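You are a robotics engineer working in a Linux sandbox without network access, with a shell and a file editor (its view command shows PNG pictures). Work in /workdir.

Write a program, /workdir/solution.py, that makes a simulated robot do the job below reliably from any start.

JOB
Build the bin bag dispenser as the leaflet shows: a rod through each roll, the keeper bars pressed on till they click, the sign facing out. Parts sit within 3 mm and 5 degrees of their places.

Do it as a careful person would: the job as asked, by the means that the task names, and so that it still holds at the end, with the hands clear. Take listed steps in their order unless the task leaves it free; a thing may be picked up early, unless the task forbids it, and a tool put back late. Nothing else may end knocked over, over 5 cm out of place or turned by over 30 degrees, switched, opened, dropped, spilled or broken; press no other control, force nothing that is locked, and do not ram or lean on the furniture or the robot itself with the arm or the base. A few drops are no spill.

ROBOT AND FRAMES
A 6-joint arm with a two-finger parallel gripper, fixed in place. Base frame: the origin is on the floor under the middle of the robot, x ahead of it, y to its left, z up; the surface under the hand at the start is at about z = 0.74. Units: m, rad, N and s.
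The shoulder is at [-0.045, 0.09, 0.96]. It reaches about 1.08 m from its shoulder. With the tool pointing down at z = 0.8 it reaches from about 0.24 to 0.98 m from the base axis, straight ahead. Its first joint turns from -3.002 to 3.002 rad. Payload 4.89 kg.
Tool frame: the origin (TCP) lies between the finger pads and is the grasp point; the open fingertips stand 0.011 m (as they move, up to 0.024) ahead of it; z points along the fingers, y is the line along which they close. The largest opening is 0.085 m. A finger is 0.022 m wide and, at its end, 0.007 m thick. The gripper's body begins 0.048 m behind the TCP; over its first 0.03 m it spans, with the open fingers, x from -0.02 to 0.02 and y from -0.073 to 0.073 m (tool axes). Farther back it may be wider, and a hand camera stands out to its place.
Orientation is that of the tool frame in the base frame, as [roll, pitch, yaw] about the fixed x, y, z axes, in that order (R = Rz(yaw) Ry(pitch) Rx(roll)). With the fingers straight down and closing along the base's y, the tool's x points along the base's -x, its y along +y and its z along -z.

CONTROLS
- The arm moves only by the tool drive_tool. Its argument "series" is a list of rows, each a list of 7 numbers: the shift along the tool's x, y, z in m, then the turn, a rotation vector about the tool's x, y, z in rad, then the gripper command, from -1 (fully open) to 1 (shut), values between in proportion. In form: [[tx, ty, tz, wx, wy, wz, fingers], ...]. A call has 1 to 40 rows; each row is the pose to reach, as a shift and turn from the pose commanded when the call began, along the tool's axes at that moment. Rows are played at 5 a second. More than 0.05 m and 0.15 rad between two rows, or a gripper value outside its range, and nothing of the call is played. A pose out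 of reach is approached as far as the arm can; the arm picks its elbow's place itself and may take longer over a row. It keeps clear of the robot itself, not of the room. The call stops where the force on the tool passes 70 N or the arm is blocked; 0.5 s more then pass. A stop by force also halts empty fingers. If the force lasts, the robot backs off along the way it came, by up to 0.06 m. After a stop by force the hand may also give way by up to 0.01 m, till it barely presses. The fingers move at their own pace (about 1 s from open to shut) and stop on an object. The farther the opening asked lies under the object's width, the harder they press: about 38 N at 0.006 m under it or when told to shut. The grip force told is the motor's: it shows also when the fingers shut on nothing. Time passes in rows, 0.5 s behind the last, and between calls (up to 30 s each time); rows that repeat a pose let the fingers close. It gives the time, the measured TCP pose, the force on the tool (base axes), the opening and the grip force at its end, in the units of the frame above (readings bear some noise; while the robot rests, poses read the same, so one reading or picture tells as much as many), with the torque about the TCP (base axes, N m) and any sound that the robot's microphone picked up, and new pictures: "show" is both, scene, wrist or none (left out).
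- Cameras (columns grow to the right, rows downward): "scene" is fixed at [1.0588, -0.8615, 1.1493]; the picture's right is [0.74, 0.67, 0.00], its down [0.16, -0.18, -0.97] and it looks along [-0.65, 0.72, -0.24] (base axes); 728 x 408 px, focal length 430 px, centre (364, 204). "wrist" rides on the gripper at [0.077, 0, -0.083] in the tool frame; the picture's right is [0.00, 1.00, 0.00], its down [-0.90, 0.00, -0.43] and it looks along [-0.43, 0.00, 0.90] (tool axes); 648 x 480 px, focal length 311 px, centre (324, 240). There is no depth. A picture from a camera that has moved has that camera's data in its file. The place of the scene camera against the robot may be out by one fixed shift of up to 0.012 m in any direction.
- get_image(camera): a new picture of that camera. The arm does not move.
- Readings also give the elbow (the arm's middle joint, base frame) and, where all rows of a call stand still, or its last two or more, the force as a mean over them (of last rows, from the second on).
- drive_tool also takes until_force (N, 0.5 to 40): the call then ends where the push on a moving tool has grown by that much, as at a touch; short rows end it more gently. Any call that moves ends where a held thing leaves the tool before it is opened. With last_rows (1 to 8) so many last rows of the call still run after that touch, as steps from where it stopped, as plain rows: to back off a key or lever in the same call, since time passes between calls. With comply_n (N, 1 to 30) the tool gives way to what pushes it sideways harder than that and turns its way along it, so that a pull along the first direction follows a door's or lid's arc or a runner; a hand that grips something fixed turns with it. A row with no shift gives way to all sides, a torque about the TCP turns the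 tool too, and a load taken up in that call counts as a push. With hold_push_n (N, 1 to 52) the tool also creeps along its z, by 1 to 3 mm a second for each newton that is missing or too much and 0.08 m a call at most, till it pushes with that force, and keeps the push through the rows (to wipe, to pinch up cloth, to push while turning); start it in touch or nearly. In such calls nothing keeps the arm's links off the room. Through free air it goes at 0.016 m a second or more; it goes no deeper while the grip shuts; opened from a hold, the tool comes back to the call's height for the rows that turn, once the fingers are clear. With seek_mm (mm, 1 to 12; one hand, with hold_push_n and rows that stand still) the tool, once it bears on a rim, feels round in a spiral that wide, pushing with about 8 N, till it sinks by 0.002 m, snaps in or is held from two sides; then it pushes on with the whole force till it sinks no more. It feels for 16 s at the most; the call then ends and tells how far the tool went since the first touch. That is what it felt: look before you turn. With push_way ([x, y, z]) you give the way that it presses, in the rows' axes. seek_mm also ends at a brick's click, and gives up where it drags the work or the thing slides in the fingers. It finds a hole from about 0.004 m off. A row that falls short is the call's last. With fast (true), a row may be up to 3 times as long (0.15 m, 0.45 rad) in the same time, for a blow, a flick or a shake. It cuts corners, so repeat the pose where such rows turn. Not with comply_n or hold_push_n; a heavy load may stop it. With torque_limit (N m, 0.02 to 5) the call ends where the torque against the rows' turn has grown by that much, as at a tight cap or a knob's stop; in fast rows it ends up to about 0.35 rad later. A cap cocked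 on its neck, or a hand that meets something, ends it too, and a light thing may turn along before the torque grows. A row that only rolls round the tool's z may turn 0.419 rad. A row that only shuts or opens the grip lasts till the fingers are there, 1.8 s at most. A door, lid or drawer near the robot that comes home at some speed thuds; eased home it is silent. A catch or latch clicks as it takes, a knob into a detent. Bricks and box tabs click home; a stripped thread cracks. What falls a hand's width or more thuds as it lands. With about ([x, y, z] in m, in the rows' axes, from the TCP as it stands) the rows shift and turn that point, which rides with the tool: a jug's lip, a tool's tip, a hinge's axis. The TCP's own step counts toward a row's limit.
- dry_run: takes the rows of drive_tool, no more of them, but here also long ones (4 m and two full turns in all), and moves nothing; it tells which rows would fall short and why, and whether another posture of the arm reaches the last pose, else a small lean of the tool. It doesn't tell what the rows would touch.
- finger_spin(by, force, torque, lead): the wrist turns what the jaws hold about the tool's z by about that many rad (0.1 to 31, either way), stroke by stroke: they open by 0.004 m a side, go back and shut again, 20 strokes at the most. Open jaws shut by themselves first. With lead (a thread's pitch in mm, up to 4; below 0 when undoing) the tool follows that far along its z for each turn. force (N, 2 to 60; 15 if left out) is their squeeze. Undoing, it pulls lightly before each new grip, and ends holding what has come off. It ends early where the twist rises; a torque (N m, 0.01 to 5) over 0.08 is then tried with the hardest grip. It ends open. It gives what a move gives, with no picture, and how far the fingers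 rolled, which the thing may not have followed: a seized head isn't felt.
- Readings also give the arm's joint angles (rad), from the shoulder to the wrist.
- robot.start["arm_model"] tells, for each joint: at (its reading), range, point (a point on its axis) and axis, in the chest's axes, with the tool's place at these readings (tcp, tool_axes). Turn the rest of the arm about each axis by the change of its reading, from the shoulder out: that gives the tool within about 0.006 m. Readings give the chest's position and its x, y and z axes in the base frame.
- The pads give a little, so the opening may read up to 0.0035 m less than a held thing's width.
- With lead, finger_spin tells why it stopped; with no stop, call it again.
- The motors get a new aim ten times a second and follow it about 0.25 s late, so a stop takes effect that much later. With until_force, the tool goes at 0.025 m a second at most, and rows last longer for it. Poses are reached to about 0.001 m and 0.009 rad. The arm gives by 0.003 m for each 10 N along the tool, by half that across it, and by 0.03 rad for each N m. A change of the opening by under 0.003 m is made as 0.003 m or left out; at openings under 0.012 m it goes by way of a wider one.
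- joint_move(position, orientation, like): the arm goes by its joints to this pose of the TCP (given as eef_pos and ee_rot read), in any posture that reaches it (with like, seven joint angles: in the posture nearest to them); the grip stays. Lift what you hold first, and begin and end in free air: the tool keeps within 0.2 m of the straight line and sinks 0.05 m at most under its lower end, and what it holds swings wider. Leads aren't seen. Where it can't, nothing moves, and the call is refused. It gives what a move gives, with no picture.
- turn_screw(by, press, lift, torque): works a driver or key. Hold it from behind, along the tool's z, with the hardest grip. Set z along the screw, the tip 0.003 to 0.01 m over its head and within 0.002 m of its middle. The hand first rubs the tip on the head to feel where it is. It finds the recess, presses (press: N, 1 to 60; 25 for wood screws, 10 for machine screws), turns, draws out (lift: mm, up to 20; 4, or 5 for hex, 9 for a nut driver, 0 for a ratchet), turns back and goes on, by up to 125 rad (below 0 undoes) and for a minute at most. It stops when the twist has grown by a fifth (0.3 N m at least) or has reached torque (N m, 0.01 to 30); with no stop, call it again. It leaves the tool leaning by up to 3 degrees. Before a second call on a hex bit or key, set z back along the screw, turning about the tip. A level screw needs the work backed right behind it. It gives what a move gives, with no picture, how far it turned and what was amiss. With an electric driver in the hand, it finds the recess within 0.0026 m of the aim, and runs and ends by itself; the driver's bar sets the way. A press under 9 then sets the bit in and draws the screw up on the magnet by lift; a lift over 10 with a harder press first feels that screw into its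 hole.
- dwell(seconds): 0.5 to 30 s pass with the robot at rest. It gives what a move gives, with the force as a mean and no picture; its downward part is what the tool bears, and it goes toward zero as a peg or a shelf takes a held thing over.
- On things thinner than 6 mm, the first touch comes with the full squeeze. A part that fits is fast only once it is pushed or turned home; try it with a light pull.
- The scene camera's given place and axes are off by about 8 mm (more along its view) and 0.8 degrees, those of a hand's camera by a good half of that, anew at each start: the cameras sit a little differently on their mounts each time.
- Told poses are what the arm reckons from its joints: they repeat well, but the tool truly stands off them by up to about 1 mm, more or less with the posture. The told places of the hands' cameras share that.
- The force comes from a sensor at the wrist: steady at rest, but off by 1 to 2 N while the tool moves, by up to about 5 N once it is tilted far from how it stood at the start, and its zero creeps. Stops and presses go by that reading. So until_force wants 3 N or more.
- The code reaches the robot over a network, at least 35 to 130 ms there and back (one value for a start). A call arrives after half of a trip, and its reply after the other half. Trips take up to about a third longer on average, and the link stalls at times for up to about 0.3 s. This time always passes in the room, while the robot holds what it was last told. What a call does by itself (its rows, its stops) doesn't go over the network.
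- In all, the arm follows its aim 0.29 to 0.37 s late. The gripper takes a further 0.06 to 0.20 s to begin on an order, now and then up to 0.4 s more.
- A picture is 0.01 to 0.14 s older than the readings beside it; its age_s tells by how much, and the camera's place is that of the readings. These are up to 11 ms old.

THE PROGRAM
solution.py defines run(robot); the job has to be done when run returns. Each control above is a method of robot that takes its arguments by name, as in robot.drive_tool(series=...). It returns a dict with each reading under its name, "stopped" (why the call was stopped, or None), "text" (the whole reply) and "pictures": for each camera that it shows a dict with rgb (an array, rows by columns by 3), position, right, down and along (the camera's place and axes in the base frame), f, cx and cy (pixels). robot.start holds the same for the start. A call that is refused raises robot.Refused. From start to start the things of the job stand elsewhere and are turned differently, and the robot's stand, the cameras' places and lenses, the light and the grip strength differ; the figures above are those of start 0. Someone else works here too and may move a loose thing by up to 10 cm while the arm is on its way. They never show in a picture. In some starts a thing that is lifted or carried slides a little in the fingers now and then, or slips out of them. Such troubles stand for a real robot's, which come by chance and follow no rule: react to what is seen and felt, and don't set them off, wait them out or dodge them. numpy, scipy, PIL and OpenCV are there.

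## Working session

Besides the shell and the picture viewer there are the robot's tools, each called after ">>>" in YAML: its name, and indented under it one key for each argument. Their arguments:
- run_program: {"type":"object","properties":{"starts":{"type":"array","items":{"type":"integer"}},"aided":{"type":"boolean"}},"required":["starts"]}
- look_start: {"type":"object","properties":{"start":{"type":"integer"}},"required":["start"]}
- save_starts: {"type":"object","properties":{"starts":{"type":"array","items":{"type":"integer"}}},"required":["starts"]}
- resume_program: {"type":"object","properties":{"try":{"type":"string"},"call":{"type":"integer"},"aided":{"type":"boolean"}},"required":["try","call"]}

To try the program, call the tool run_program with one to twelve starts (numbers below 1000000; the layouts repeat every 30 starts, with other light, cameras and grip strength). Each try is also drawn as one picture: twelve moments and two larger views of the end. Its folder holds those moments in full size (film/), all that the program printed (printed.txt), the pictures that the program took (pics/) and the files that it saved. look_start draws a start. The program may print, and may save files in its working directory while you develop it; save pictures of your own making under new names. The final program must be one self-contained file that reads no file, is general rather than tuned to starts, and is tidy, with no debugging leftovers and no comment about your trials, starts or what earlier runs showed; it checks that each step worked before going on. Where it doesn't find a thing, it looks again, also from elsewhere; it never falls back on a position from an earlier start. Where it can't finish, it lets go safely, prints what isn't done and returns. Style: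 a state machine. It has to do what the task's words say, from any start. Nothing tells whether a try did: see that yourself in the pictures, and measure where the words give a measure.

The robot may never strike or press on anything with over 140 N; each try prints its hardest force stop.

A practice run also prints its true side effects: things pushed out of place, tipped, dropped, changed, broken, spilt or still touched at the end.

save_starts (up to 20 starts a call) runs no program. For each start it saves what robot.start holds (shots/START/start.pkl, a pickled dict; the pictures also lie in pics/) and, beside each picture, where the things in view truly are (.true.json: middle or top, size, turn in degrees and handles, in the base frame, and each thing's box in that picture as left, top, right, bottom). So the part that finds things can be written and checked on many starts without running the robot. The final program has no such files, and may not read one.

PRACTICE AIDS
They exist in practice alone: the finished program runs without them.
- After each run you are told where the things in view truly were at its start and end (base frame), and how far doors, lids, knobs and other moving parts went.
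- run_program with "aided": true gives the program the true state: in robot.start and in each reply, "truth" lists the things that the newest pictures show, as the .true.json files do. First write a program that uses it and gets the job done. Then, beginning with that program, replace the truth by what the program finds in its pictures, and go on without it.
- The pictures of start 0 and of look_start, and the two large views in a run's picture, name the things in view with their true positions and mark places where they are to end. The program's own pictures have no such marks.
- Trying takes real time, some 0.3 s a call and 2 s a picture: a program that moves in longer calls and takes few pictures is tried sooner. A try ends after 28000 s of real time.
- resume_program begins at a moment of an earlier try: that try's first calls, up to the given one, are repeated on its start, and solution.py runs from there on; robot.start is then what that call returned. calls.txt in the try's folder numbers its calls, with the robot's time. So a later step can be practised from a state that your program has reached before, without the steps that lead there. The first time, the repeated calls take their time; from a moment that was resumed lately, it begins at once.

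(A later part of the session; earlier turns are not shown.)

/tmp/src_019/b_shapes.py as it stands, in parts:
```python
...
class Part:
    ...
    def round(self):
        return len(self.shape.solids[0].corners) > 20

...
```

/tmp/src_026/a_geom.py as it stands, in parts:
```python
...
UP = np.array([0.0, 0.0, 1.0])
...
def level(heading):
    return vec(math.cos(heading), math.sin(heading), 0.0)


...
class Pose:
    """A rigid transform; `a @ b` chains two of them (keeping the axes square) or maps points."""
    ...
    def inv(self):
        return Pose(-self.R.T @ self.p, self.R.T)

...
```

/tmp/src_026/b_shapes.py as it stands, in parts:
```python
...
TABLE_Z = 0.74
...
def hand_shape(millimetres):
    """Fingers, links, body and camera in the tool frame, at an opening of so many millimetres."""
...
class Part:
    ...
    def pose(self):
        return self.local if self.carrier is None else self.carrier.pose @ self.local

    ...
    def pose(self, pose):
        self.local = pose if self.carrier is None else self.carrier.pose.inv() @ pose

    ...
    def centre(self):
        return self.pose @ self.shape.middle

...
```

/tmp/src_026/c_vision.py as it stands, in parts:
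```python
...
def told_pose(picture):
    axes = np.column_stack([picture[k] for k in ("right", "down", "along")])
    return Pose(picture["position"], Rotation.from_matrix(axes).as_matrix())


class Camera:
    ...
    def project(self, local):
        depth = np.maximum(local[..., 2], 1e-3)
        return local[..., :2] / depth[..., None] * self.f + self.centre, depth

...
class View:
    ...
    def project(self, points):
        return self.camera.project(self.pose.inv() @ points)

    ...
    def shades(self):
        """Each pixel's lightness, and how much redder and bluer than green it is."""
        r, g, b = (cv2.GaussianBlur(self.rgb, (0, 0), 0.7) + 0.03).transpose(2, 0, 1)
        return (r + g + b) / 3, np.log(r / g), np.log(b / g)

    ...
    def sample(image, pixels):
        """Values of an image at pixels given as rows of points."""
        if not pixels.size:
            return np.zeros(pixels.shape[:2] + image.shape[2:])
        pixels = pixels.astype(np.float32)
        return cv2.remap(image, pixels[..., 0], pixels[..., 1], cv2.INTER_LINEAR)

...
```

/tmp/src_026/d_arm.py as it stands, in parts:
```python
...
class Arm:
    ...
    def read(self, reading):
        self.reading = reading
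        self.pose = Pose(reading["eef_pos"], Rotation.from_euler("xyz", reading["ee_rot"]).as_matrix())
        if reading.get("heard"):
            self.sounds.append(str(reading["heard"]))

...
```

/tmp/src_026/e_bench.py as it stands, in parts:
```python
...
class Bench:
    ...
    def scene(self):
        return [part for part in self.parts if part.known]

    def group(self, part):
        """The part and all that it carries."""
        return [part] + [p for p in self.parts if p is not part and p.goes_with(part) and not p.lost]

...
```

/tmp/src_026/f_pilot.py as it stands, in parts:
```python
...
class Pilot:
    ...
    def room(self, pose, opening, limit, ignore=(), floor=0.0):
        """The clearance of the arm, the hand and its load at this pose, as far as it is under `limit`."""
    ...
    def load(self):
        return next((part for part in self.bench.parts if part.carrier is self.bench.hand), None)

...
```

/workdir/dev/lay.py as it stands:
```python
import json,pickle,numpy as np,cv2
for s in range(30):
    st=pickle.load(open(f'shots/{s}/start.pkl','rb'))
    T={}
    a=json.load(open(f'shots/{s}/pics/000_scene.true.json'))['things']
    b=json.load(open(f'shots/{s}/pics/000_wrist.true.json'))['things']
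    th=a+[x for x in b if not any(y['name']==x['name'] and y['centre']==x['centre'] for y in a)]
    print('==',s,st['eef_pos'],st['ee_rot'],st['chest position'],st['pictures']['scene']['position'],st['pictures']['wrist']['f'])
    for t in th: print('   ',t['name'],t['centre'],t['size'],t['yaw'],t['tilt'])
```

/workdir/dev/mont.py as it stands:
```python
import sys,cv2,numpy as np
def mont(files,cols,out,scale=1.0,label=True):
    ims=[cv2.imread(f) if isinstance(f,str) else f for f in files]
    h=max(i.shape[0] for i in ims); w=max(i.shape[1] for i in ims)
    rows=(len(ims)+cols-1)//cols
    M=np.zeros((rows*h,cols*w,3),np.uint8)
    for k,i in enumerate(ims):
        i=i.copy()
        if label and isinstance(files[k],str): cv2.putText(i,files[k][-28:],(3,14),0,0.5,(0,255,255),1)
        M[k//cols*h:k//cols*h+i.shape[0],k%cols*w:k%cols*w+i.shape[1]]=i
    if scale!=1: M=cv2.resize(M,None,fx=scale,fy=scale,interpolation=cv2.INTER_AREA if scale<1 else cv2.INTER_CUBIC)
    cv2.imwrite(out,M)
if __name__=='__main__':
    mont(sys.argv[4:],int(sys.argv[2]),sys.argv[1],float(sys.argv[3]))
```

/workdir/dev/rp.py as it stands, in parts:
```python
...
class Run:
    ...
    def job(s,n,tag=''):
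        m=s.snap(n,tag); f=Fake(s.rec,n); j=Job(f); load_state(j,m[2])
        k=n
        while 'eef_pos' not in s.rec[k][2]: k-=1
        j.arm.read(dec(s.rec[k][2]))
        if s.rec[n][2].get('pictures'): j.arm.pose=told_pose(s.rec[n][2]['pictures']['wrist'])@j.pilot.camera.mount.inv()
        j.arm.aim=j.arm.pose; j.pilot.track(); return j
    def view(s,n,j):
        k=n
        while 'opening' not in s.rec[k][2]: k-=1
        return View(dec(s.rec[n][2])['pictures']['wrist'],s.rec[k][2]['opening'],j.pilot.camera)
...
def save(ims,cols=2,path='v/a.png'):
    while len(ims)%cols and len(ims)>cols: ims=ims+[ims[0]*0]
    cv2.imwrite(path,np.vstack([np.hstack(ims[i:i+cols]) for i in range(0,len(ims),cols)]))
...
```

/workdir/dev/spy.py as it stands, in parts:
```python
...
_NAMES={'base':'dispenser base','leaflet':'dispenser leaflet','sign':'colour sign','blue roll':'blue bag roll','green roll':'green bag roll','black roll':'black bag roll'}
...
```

View /workdir/v/a.png

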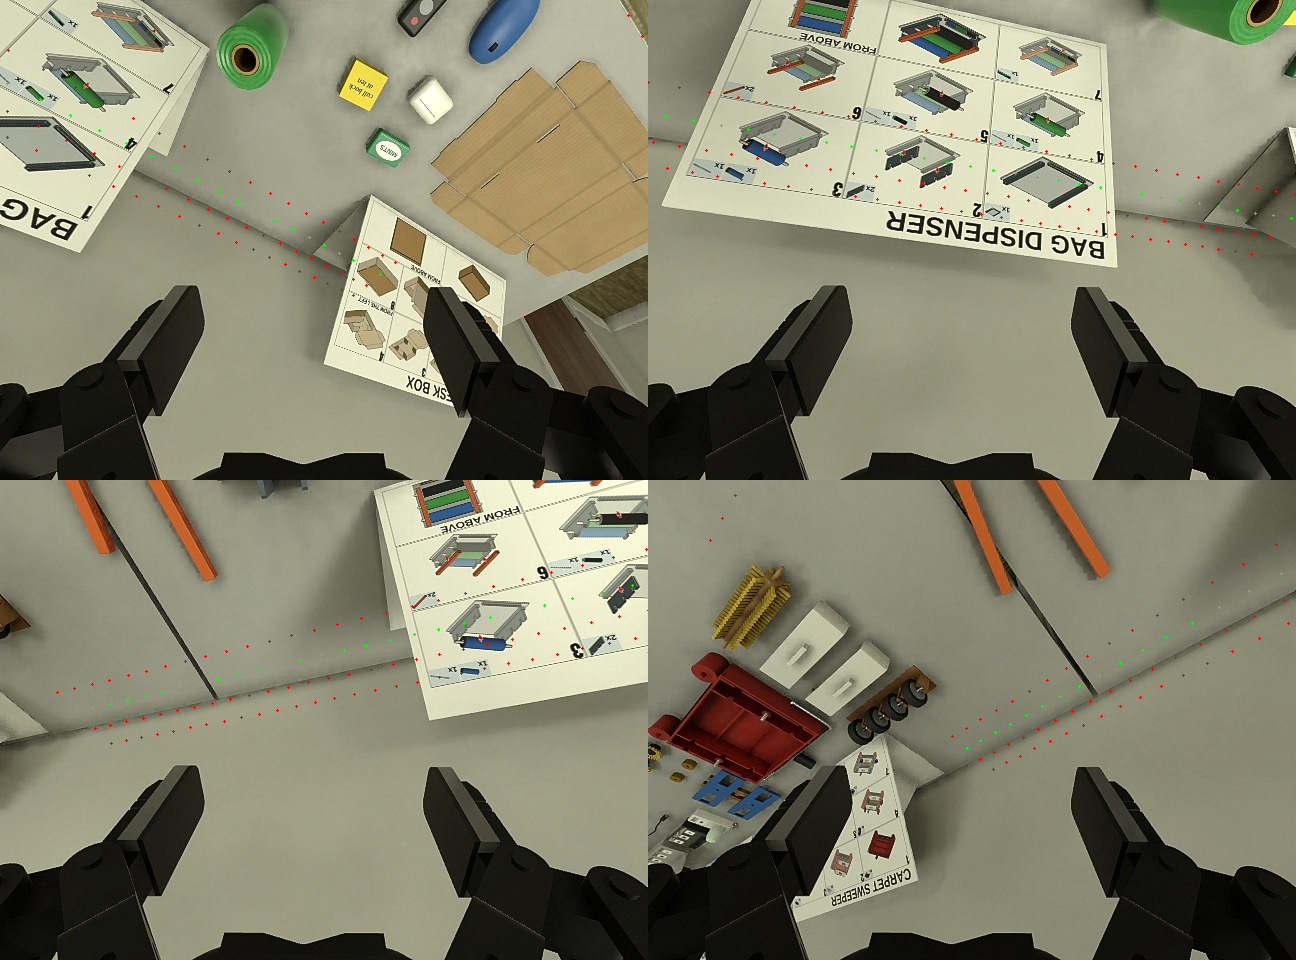

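```bash
cd /workdir; cat > /tmp/t7.py <<'EOF'
exec(open('dev/rp.py').read())
seen={}
for d in sorted(glob.glob('runs/0[12]*_start*/rec.pkl'))[::-1]:
    s=int(d.split('start')[1].split('/')[0]); r=int(d[5:8])
    if s in seen or r<17: continue
    try:
        R=Run(f'{r}_{s}'); m=[m for m in R.models if m[1]=='== PLATE' or m[1].startswith('== ') and m[0]>0][0]; j=R.job(m[0],'==')
    except Exception as e: continue
    seen[s]=1
    V=[R.view(n,j) for n in range(1,m[0]+1) if R.rec[n][0]=='get_image']
    out=[]
    for lo,hi,kind in ((0.2,0.65,'edge'),(0.8,1.3,'wall')):
        best=(0,)
        ds=np.arange(lo,hi,0.003); ss=np.arange(-0.6,0.6,0.02)
        for th in np.radians(np.arange(37,53.1,0.5)):
            P=ds[:,None,None]*level(th)+ss[None,:,None]*level(th-math.pi/2)+UP*TABLE_Z
            tot=0;cnt=0
            for v in V:
                px,dep=v.project(P); ok=v.sample(v.clear,px)*(dep>0.05); L=np.log(v.sample(v.shades[0],px)+0.05)
                if kind=='edge': g=np.clip(L[3:]-L[:-3],-0.4,0.4); o=ok[3:]*ok[:-3]
                else: g=np.clip(np.minimum(L[6:],L[:-6])-L[3:-3],-0.15,0.15); o=ok[6:]*ok[:-6]*ok[3:-3]
                tot=tot+(g*o).sum(1); cnt=cnt+o.sum(1)
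            sc=tot/(cnt+20); k=sc.argmax()
            if sc[k]>best[0]: best=(sc[k],math.degrees(th),ds[k]+(0.0045 if kind=='edge' else 0.009))
        out.append(best)
    b=j.bench; n=level(math.radians(out[0][1]))
    print(s,np.round(out[0],3),np.round(out[1],3),'depth %.3f'%(out[1][2]-out[0][2]),'leaflet %.3f'%(b.leaflet.centre@n-out[0][2]) if not b.leaflet.lost else None,'base %.3f'%(b.base.centre@n-out[0][2]),flush=True)
EOF
python /tmp/t7.py
```

```text
7 [ 0.332 45.     0.4  ] [1.00e-03 4.45e+01 9.95e-01] depth 0.596 leaflet 0.458 base 0.187
6 [ 0.326 45.     0.349] [2.80e-02 4.50e+01 9.47e-01] depth 0.599 leaflet 0.417 base 0.185
5 [ 0.332 45.     0.496] [3.10e-02 4.05e+01 8.72e-01] depth 0.376 leaflet 0.455 base 0.206
4 [ 0.3 45.   0.4] [ 0.    45.     1.199] depth 0.800 leaflet 0.470 base 0.251
3 [ 0.31  45.     0.499] [ 0.049 44.     0.893] depth 0.394 leaflet 0.475 base 0.220
2 [ 0.318 45.     0.499] [ 0.042 41.     0.866] depth 0.367 leaflet 0.457 base 0.171
11 [ 0.333 45.     0.448] [4.10e-02 4.45e+01 8.36e-01] depth 0.388 leaflet 0.471 base 0.212
10 [ 0.337 45.     0.4  ] [2.00e-03 5.05e+01 1.25e+00] depth 0.851 leaflet 0.433 base 0.193
1 [ 0.317 45.     0.547] [3.60e-02 4.35e+01 9.38e-01] depth 0.391 leaflet 0.473 base 0.239
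0 [ 0.33 45.    0.4 ] [1.00e-02 4.50e+01 9.98e-01] depth 0.599 leaflet 0.473 base 0.184
21 [ 0.301 45.     0.547] [3.20e-02 4.35e+01 8.99e-01] depth 0.352 leaflet 0.433 base 0.194Traceback (most recent call last):
  File "/tmp/t7.py", line 27, in <module>
    print(s,np.round(out[0],3),np.round(out[1],3),'depth %.3f'%(out[1][2]-out[0][2]),'leaflet %.3f'%(b.leaflet.centre@n-out[0][2]) if not b.leaflet.lost else None,'base %.3f'%(b.base.centre@n-out[0][2]),flush=True)
                                                                ~~~~~~^^^
IndexError: tuple index out of range
```

```bash
cd /workdir; cat > /tmp/t8.py <<'EOF'
exec(open('dev/rp.py').read())
seen={}
mine=('dispenser base','side plate','rod','colour sign','keeper bar','plate rack','rod rest')
for d in sorted(glob.glob('runs/0[12]*_start*/rec.pkl'))[::-1]:
    s=int(d.split('start')[1].split('/')[0]); r=int(d[5:8])
    if s in seen or r<14: continue
    R=Run(f'{r}_{s}'); T={}
    for x in R.rec[:26]:
        for t in x[2].get('truth') or []: T.setdefault((t['name'],tuple(np.round(t['centre'],1))),t)
    seen[s]=1; n=level(math.pi/4); m=level(3*math.pi/4)
    L=[t for t in T.values() if t['name']=='dispenser leaflet']
    if not L: continue
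    c=np.array(L[0]['centre'])
    print(s,'L d=%.2f s=%.2f'%(c@n,c@m),'| rolls s',sorted(round(np.array(t['centre'])@m-c@m,2).item() for t in T.values() if 'bag roll' in t['name']),'|',[(t['name'][:10],round((np.array(t['centre'])-c)@n,2).item(),round((np.array(t['centre'])-c)@m,2).item(),round(t['centre'][2]-0.74,2)) for t in T.values() if t['name'] not in mine and 'bag roll' not in t['name'] and t is not L[0] and t['centre'][2]>0.775])
EOF
python /tmp/t8.py | cut -c1-260
```

```text
7 L d=0.88 s=-0.01 | rolls s [0.36, 0.44, 0.48] | []
6 L d=0.78 s=0.09 | rolls s [0.26, 0.26, 0.29] | []
5 L d=0.97 s=-0.08 | rolls s [0.27, 0.3, 0.39] | []
4 L d=0.89 s=0.03 | rolls s [0.35, 0.36, 0.39] | []
3 L d=0.99 s=0.06 | rolls s [0.37, 0.41, 0.46] | []
2 L d=0.97 s=0.09 | rolls s [0.33, 0.36, 0.37] | []
11 L d=0.94 s=-0.02 | rolls s [0.32, 0.36, 0.41] | []
10 L d=0.85 s=0.00 | rolls s [0.25, 0.25, 0.28] | []
1 L d=1.04 s=-0.00 | rolls s [0.22, 0.34, 0.35] | []
0 L d=0.89 s=-0.06 | rolls s [0.37, 0.44, 0.48] | []
21 L d=1.00 s=0.00 | rolls s [0.39, 0.4, 0.41] | []
20 L d=0.83 s=-0.05 | rolls s [0.29, 0.42, 0.42] | []
19 L d=0.99 s=-0.07 | rolls s [0.34, 0.37, 0.37] | []
18 L d=0.97 s=-0.17 | rolls s [0.36, 0.38, 0.48] | []
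17 L d=0.97 s=0.06 | rolls s [0.33, 0.37, 0.37] | []
16 L d=0.95 s=-0.05 | rolls s [0.46, 0.47, 0.48] | []
14 L d=0.88 s=-0.09 | rolls s [0.37, 0.39, 0.45] | []
13 L d=0.97 s=-0.02 | rolls s [0.34, 0.34, 0.35] | []
9 L d=0.99 s=-0.02 | rolls s [0.35, 0.4, 0.41] | []
8 L d=0.81 s=-0.12 | rolls s [0.37, 0.38, 0.47] | []
15 L d=0.99 s=-0.07 | rolls s [0.13, 0.21, 0.41] | []
12 L d=0.85 s=0.05 | rolls s [0.29, 0.32, 0.41] | []
```

```bash
cd /workdir; cat > /tmp/t9.py <<'EOF'
exec(open('dev/rp.py').read())
ims=[]
for r in ('26_0','26_2','26_5','26_6','26_7','26_10','25_16','25_18'):
    R=Run(r); m=[m for m in R.models if m[1].startswith('== ') and m[0]>0][0]; j=R.job(m[0],'==')
    V=[R.view(n,j) for n in range(1,17) if R.rec[n][0]=='get_image']
    n=level(math.pi/4); t=level(3*math.pi/4); d0=j.bench.base.centre@n-0.3
    P=(d0+0.8-np.arange(0,0.8,0.003))[:,None,None]*n+np.arange(1.05,-1.05,-0.003)[None,:,None]*t+UP*TABLE_Z
    best=np.zeros(P.shape[:2]); out=np.zeros(P.shape,np.float32)
    for v in V:
        px,dep=v.project(P); ok=v.sample(v.clear,px)*(dep>0.05); w=ok/(0.1+np.linalg.norm((P-v.pose.p)[...,:2],axis=2))
        c=v.sample(v.rgb,px); out[w>best]=c[w>best]; best=np.maximum(w,best)
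    im=np.clip(out[...,::-1]*150,0,255).astype(np.uint8).copy(); cv2.putText(im,r,(5,18),0,0.6,(0,0,255),2); ims.append(im)
save(ims)
EOF
python /tmp/t9.py
```

```text
(no output)
```

View /workdir/v/a.png

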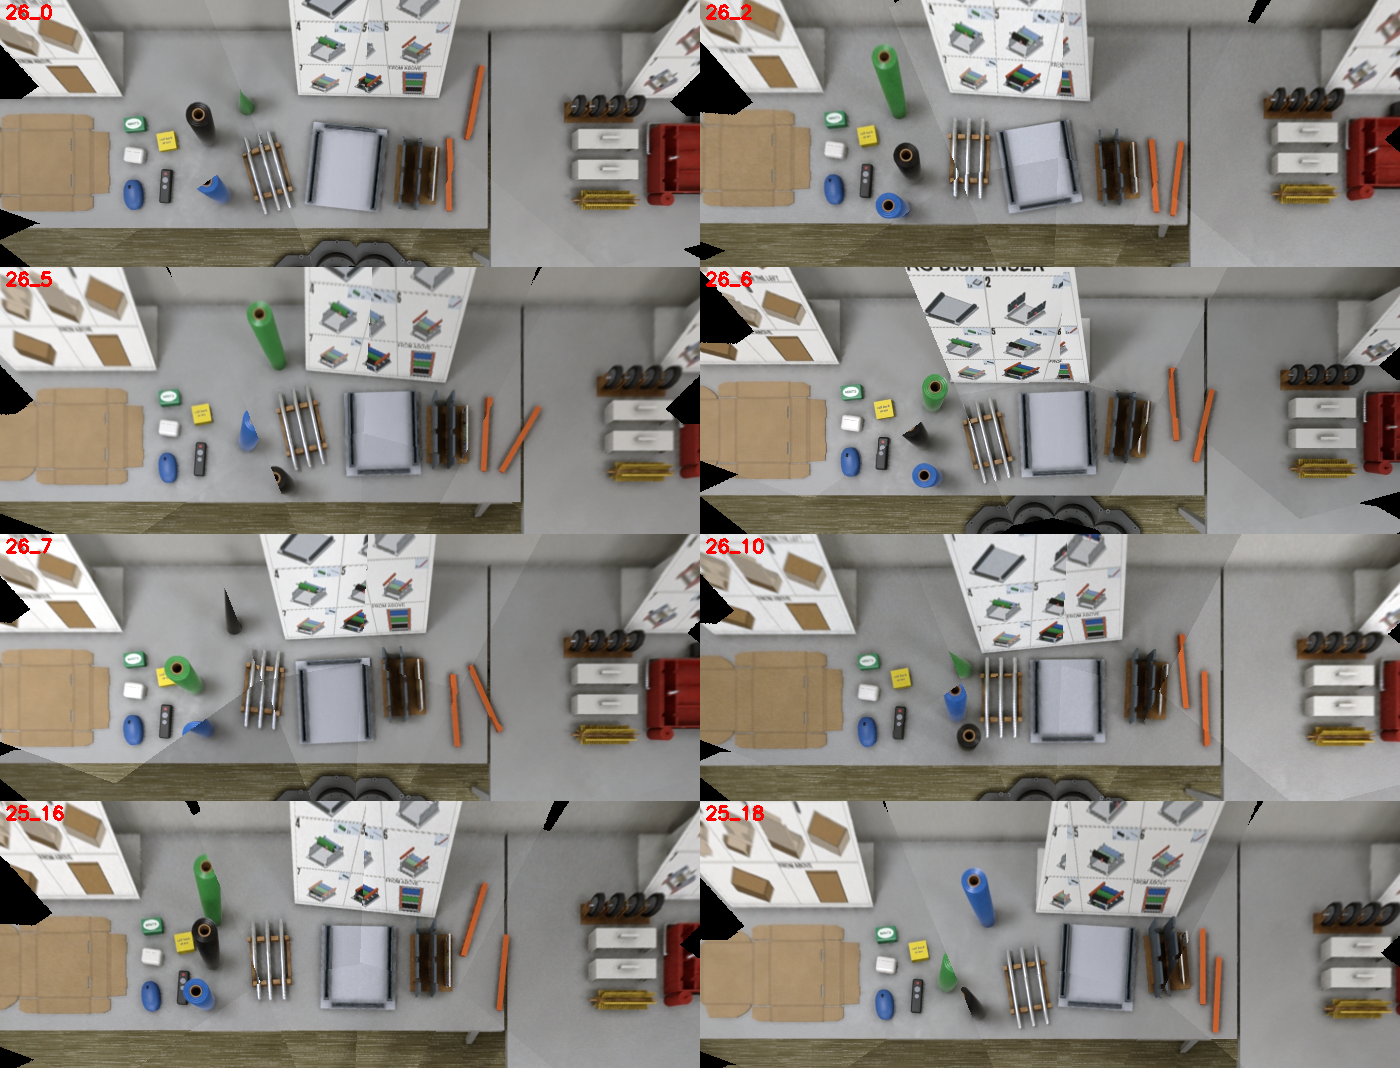

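```bash
cd /workdir; cat > /tmp/t10.py <<'EOF'
exec(open('dev/rp.py').read())
n=0
for d in sorted(glob.glob('runs/0[12]*_start*/rec.pkl')):
    s=int(d.split('start')[1].split('/')[0]); r=int(d[5:8])
    if r<17: continue
    try: R=Run(f'{r}_{s}')
    except Exception: continue
    if 'DROP' in open(R.dir+'/log.txt').read(): continue
    n+=1
    for k,x in enumerate(R.rec):
        if 'left the tool' in str(x[2].get('stopped')):
            j=R.job(k); p=j.pilot.load
            after=next((y[2]['truth'] for y in R.rec[k+1:k+12] if y[2].get('truth') and any(t['name']==_NAMES.get(p.name,p.name) for t in y[2]['truth'])),[]) if p else []
            t=min([t for t in after if t['name']==_NAMES.get(p.name,p.name)],key=lambda t:np.linalg.norm(np.array(t['centre'])[:2]-p.centre[:2]),default=None)
            print(r,s,k,p and p.name,p and len(j.bench.group(p)),'low %.2f'%((p.pose@p.shape.corners)[:,2].min()-0.74) if p else '',x[2]['stopped'][11:17],len(x[1]['series']),t and (np.round(np.array(t['centre'])-(*p.centre[:2],0.74),3).tolist(),t['tilt']))
print(n)
EOF
python /tmp/t10.py
```

```text
17 0 32 side plate 1 low 0.04 row 3: 3 None
18 3 32 side plate 1 low 0.04 row 3: 3 None
19 0 35 side plate 1 low 0.19 row 14 18 ([0.009, -0.023, 0.022], 71)
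19 3 95 rod 1 low 0.05 row 3: 3 ([-0.001, -0.002, 0.02], 90)
19 3 506 keeper bar 1 low 0.21 row 8: 29 ([0.011, -0.012, 0.008], 0)
19 7 359 black roll 2 low 0.05 row 3: 3 ([0.005, -0.005, 0.045], 90)
22 13 97 blue roll 1 low 0.21 row 7: 29 ([0.012, 0.17, 0.026], 90)
22 14 319 keeper bar 1 low 0.06 row 4: 4 ([-0.004, -0.003, 0.008], 0)
22 8 131 blue roll 2 low 0.05 row 3: 3 ([0.002, -0.002, 0.042], 90)
24 15 55 side plate 1 low 0.07 row 4: 4 ([0.0, 0.0, 0.039], 0)
25 13 73 side plate 1 low 0.04 row 3: 3 ([-0.002, -0.001, 0.039], 0)
25 21 163 green roll 1 low 0.17 row 4: 30 ([0.008, 0.018, 0.082], 0)
25 21 405 sign 1 low 0.12 row 14 14 ([-0.003, -0.004, 0.036], 0)
26 11 57 side plate 1 low 0.22 row 13 19 ([0.078, -0.065, 0.041], 0)
26 11 263 black roll 1 low 0.21 row 6: 28 ([0.065, 0.042, -0.714], 90)
49
```

```bash
cd /workdir; ALL=1 dev/lg 26_7 72 82; python dev/rp.py 26_7 72 78 80 96
```

```text
    .73 t=158.7 4r  [0.0535, 0.6623, 0.9075] F[-1.4, -0.2, 0.0] o=0.0703
    .74 t=161.1 8r 7 [0.0535, 0.6621, 0.8768] F[-1.6, 0.2, 0.3] o=0.0703
    .75 t=163.3 1r  [0.0534, 0.6622, 0.8771] F[-1.4, 0.5, 0.2] o=0.0516
    .76 t=165.4 3r  [0.0531, 0.6619, 0.9076] F[-1.8, 0.3, -2.4] o=0.0511
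    .77 t=166.9 4r  [0.053, 0.6619, 0.9374] F[-1.7, 0.2, -2.0] o=0.0511
!! the blue roll sits askew in the fingers
    .80 t=189.1 3r  [0.0529, 0.662, 0.9275] F[-1.6, 0.1, -1.7] o=0.0511
    .81 t=191.3 14r 5 [0.0529, 0.6624, 0.9059] F[-1.7, -0.1, 0.4] o=0.0511 TOUCH 8
    .82 t=192.7 1r  [0.0533, 0.6625, 0.9058] F[-1.8, 0.2, 0.0] o=0.0617Traceback (most recent call last):
  File "/workdir/dev/rp.py", line 47, in <module>
    save(Run(sys.argv[1]).show([int(a) for a in sys.argv[2:]],scale=2 if len(sys.argv)==3 else 1))
         ~~~~~~~~~~~~~~~~~~~~~^^^^^^^^^^^^^^^^^^^^^^^^^^^^^^^^^^^^^^^^^^^^^^^^^^^^^^^^^^^^^^^^^^^
  File "/workdir/dev/rp.py", line 39, in show
    j=s.job(n,tag); im=draw(s.view(n,j),j.bench.scene,scale=scale)
                            ~~~~~~^^^^^
  File "/workdir/dev/rp.py", line 35, in view
    return View(dec(s.rec[n][2])['pictures']['wrist'],s.rec[k][2]['opening'],j.pilot.camera)
                ~~~~~~~~~~~~~~~~^^^^^^^^^^^^
KeyError: 'pictures'
```

```bash
cd /workdir; python dev/rp.py 26_7 72 78 79 96
```

```text
(no output)
```

View /workdir/v/a.png

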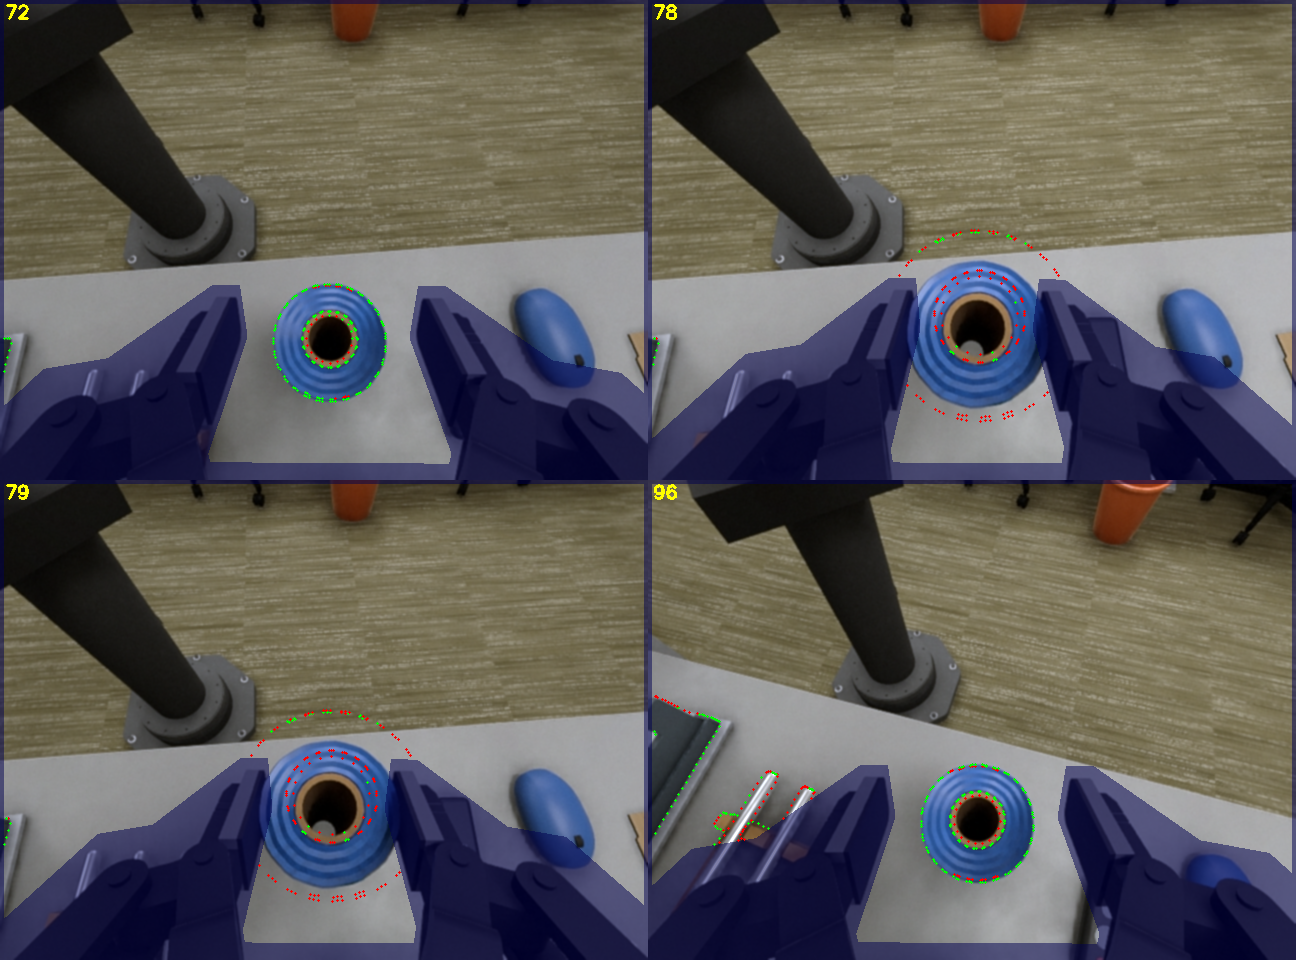

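```bash
cd /workdir; cat > /tmp/t11.py <<'EOF'
exec(open('dev/rp.py').read())
R=Run('26_7')
for n in (97,98,105,106,113,114): print(n,R.rec[n][2]['ft_force'],R.rec[n][2]['wrist_torque'],R.rec[n][2]['stopped'])
j=R.job(98); b=j.bench; T=j.arm.pose
print(T.R.round(2))
for r in b.rolls:
    P=T.inv()@(r.pose@r.shape.probes); rad=np.hypot(P[:,0],P[:,1]); k=np.argsort(rad+(P[:,2]>-0.05))[:3]; print(r.name,r.centre.round(3),P[k].round(3))
r=b.rolls[0]; P=T.inv()@(r.pose@r.shape.probes); print(P[P[:,2].argmin()].round(3))
print(j.pilot.room(T,0.07,0.05,[r]))
EOF
python /tmp/t11.py; ls runs/026_start7/film
```

```text
97 [-1.3, 0.1, -0.3] [-0.05, -0.05, 0.13] None
98 [-1.6, -0.3, 1.3] [0.09, -0.14, 0.1] stopped in row 8: the force on the tool changed by as much as was asked; the commanded pose now lies on the row's line, as far along as the tool got
105 [-1.0, 0.1, 0.1] [-0.02, -0.05, 0.1] None
106 [-1.7, -0.4, 1.8] [0.12, -0.18, 0.12] stopped in row 8: the force on the tool changed by as much as was asked; the commanded pose now lies on the row's line, as far along as the tool got
113 [-1.5, 0.1, -0.5] [-0.07, -0.04, 0.12] None
114 [-1.6, -0.3, 0.8] [0.05, -0.12, 0.12] stopped in row 8: the force on the tool changed by as much as was asked; the commanded pose now lies on the row's line, as far along as the tool got
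[[-0.33 -0.87 -0.37]
 [-0.58  0.5  -0.65]
 [ 0.75 -0.   -0.66]]
blue roll [0.049 0.657 0.823] [[ 0.     0.    -0.009]
 [-0.    -0.001 -0.026]
 [-0.002  0.     0.044]]
green roll [0.116 0.776 0.823] [[-0.053  0.002 -0.094]
 [-0.053  0.    -0.094]
 [-0.053 -0.001 -0.094]]
black roll [0.326 0.819 0.823] [[-0.154 -0.14  -0.205]
 [-0.154 -0.14  -0.205]
 [-0.154 -0.139 -0.206]]
[ 0.003 -0.001 -0.029]
0.011014010975113384
00_0s.png
01_17s.png
02_31s.png
03_83s.png
04_105s.png
05_129s.png
06_145s.png
07_178s.png
08_215s.png
09_264s.png
10_295s.png
11_320s.png
```

```bash
cd /workdir; cat > /tmp/t12.py <<'EOF'
exec(open('dev/rp.py').read())
import json
ims=[]
for s in (0,6,12,20):
    fs=glob.glob(f'shots/{s}/pics/*scene.png') or glob.glob(f'start{s}/pics/000_scene.png')
    if not fs: continue
    st=pickle.load(open(f'shots/{s}/start.pkl','rb')); p=st['pictures']['scene']; T=Pose(st['eef_pos'],Rotation.from_euler('xyz',st['ee_rot']).as_matrix())
    C=told_pose(p); im=cv2.cvtColor(np.asarray(p['rgb']),cv2.COLOR_RGB2BGR)
    def pr(P): L=C.inv()@P; return L[...,:2]/L[...,2:]*p['f']+(p['cx'],p['cy'])
    c=pr(T@np.array([0,0,-0.1])).astype(int); K=7
    crop=cv2.resize(im[max(c[1]-45,0):c[1]+45,c[0]-25:c[0]+25],None,fx=K,fy=K,interpolation=cv2.INTER_CUBIC); crop=np.clip(crop*2.0,0,255).astype(np.uint8)
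    for so in hand_shape(85).solids[5:]:
        for q in pr(T@so.corners): cv2.circle(crop,tuple(((q-(c[0]-25,max(c[1]-45,0)))*K).astype(int).tolist()),1,(0,255,255),-1)
    print(s,T.R[:,0].round(2),C.R[:,2].round(2),np.linalg.norm(T.p-C.p)); ims.append(cv2.resize(crop,(350,630)))
save(ims,4)
EOF
python /tmp/t12.py; ls shots | tr '\n' ' '; python -c "
import cv2;print(cv2.imread('/workdir/runs/026_start7/film/09_264s.png').shape)"
```

```text
0 [-1.  0. -0.] [-0.65  0.72 -0.24] 1.5500873201210312
6 [-1.  0.  0.] [-0.42  0.86 -0.3 ] 2.2821755015773877
12 [-1.  0.  0.] [-0.65  0.72 -0.24] 1.3287576377955461
20 [-1.  0.  0.] [-0.34  0.91 -0.23] 1.6818397248251689
0 1 10 11 12 13 14 15 16 17 18 19 2 20 21 22 23 24 25 26 27 28 29 3 4 5 6 7 8 9 (400, 640, 3)
```

View /workdir/v/a.png

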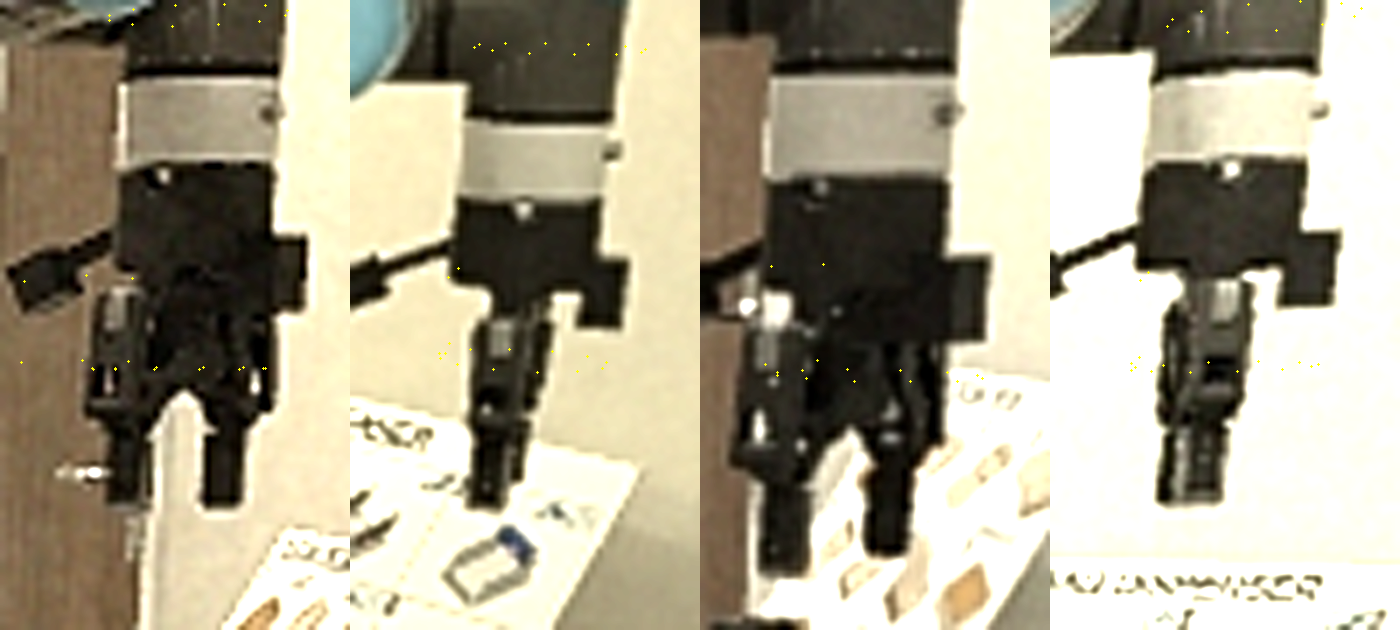

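```bash
cd /workdir; cat dev/dry.py | head -70; wc dev/lay.py dev/lay2.py
```

```text
exec(open('dev/rp.py').read())
import re,collections
d=pickle.load(open('runs/023_start12/dry.pkl','rb')); kin=Run('22_12').job(99).pilot.kinematics
OK=[];BAD=[]
for poses,r in d:
    P=[Pose(*q) for q in poses]; m=re.search(r'\(row (\d+): ([^;]*);',r['text'])
    if not m: OK+=P[-17:]; continue
    k=int(m[1])-1; OK+=P[max(0,len(P)-17):k]; BAD.append((m[2],P[k],k-(len(P)-17)))
def feat(q):
    roll,s,J=kin.solve(q); z=q.R[:,2]; w=J[3]-kin.origin
    swing = heading_of(w) - math.asin(min(1.0, kin.SIDE / max(math.hypot(*w[:2]), 1e-6))); out=level(swing); side=level(swing+np.pi/2)
    link=unit(np.cross(z,side)); fore=unit(J[1]-J[0])
    j4=math.atan2(np.cross(fore,link)@side,fore@link)
    pts=np.array([q.p,q@(0.08,0,-0.1),q@(0,0,-0.1),J[3],J[2]])-kin.origin
    return j4,np.hypot(pts[:,0],pts[:,1]),pts[:,2],math.hypot(*w[:2])
   9   34  569 dev/lay.py
  27   81 1498 dev/lay2.py
  36  115 2067 total
```

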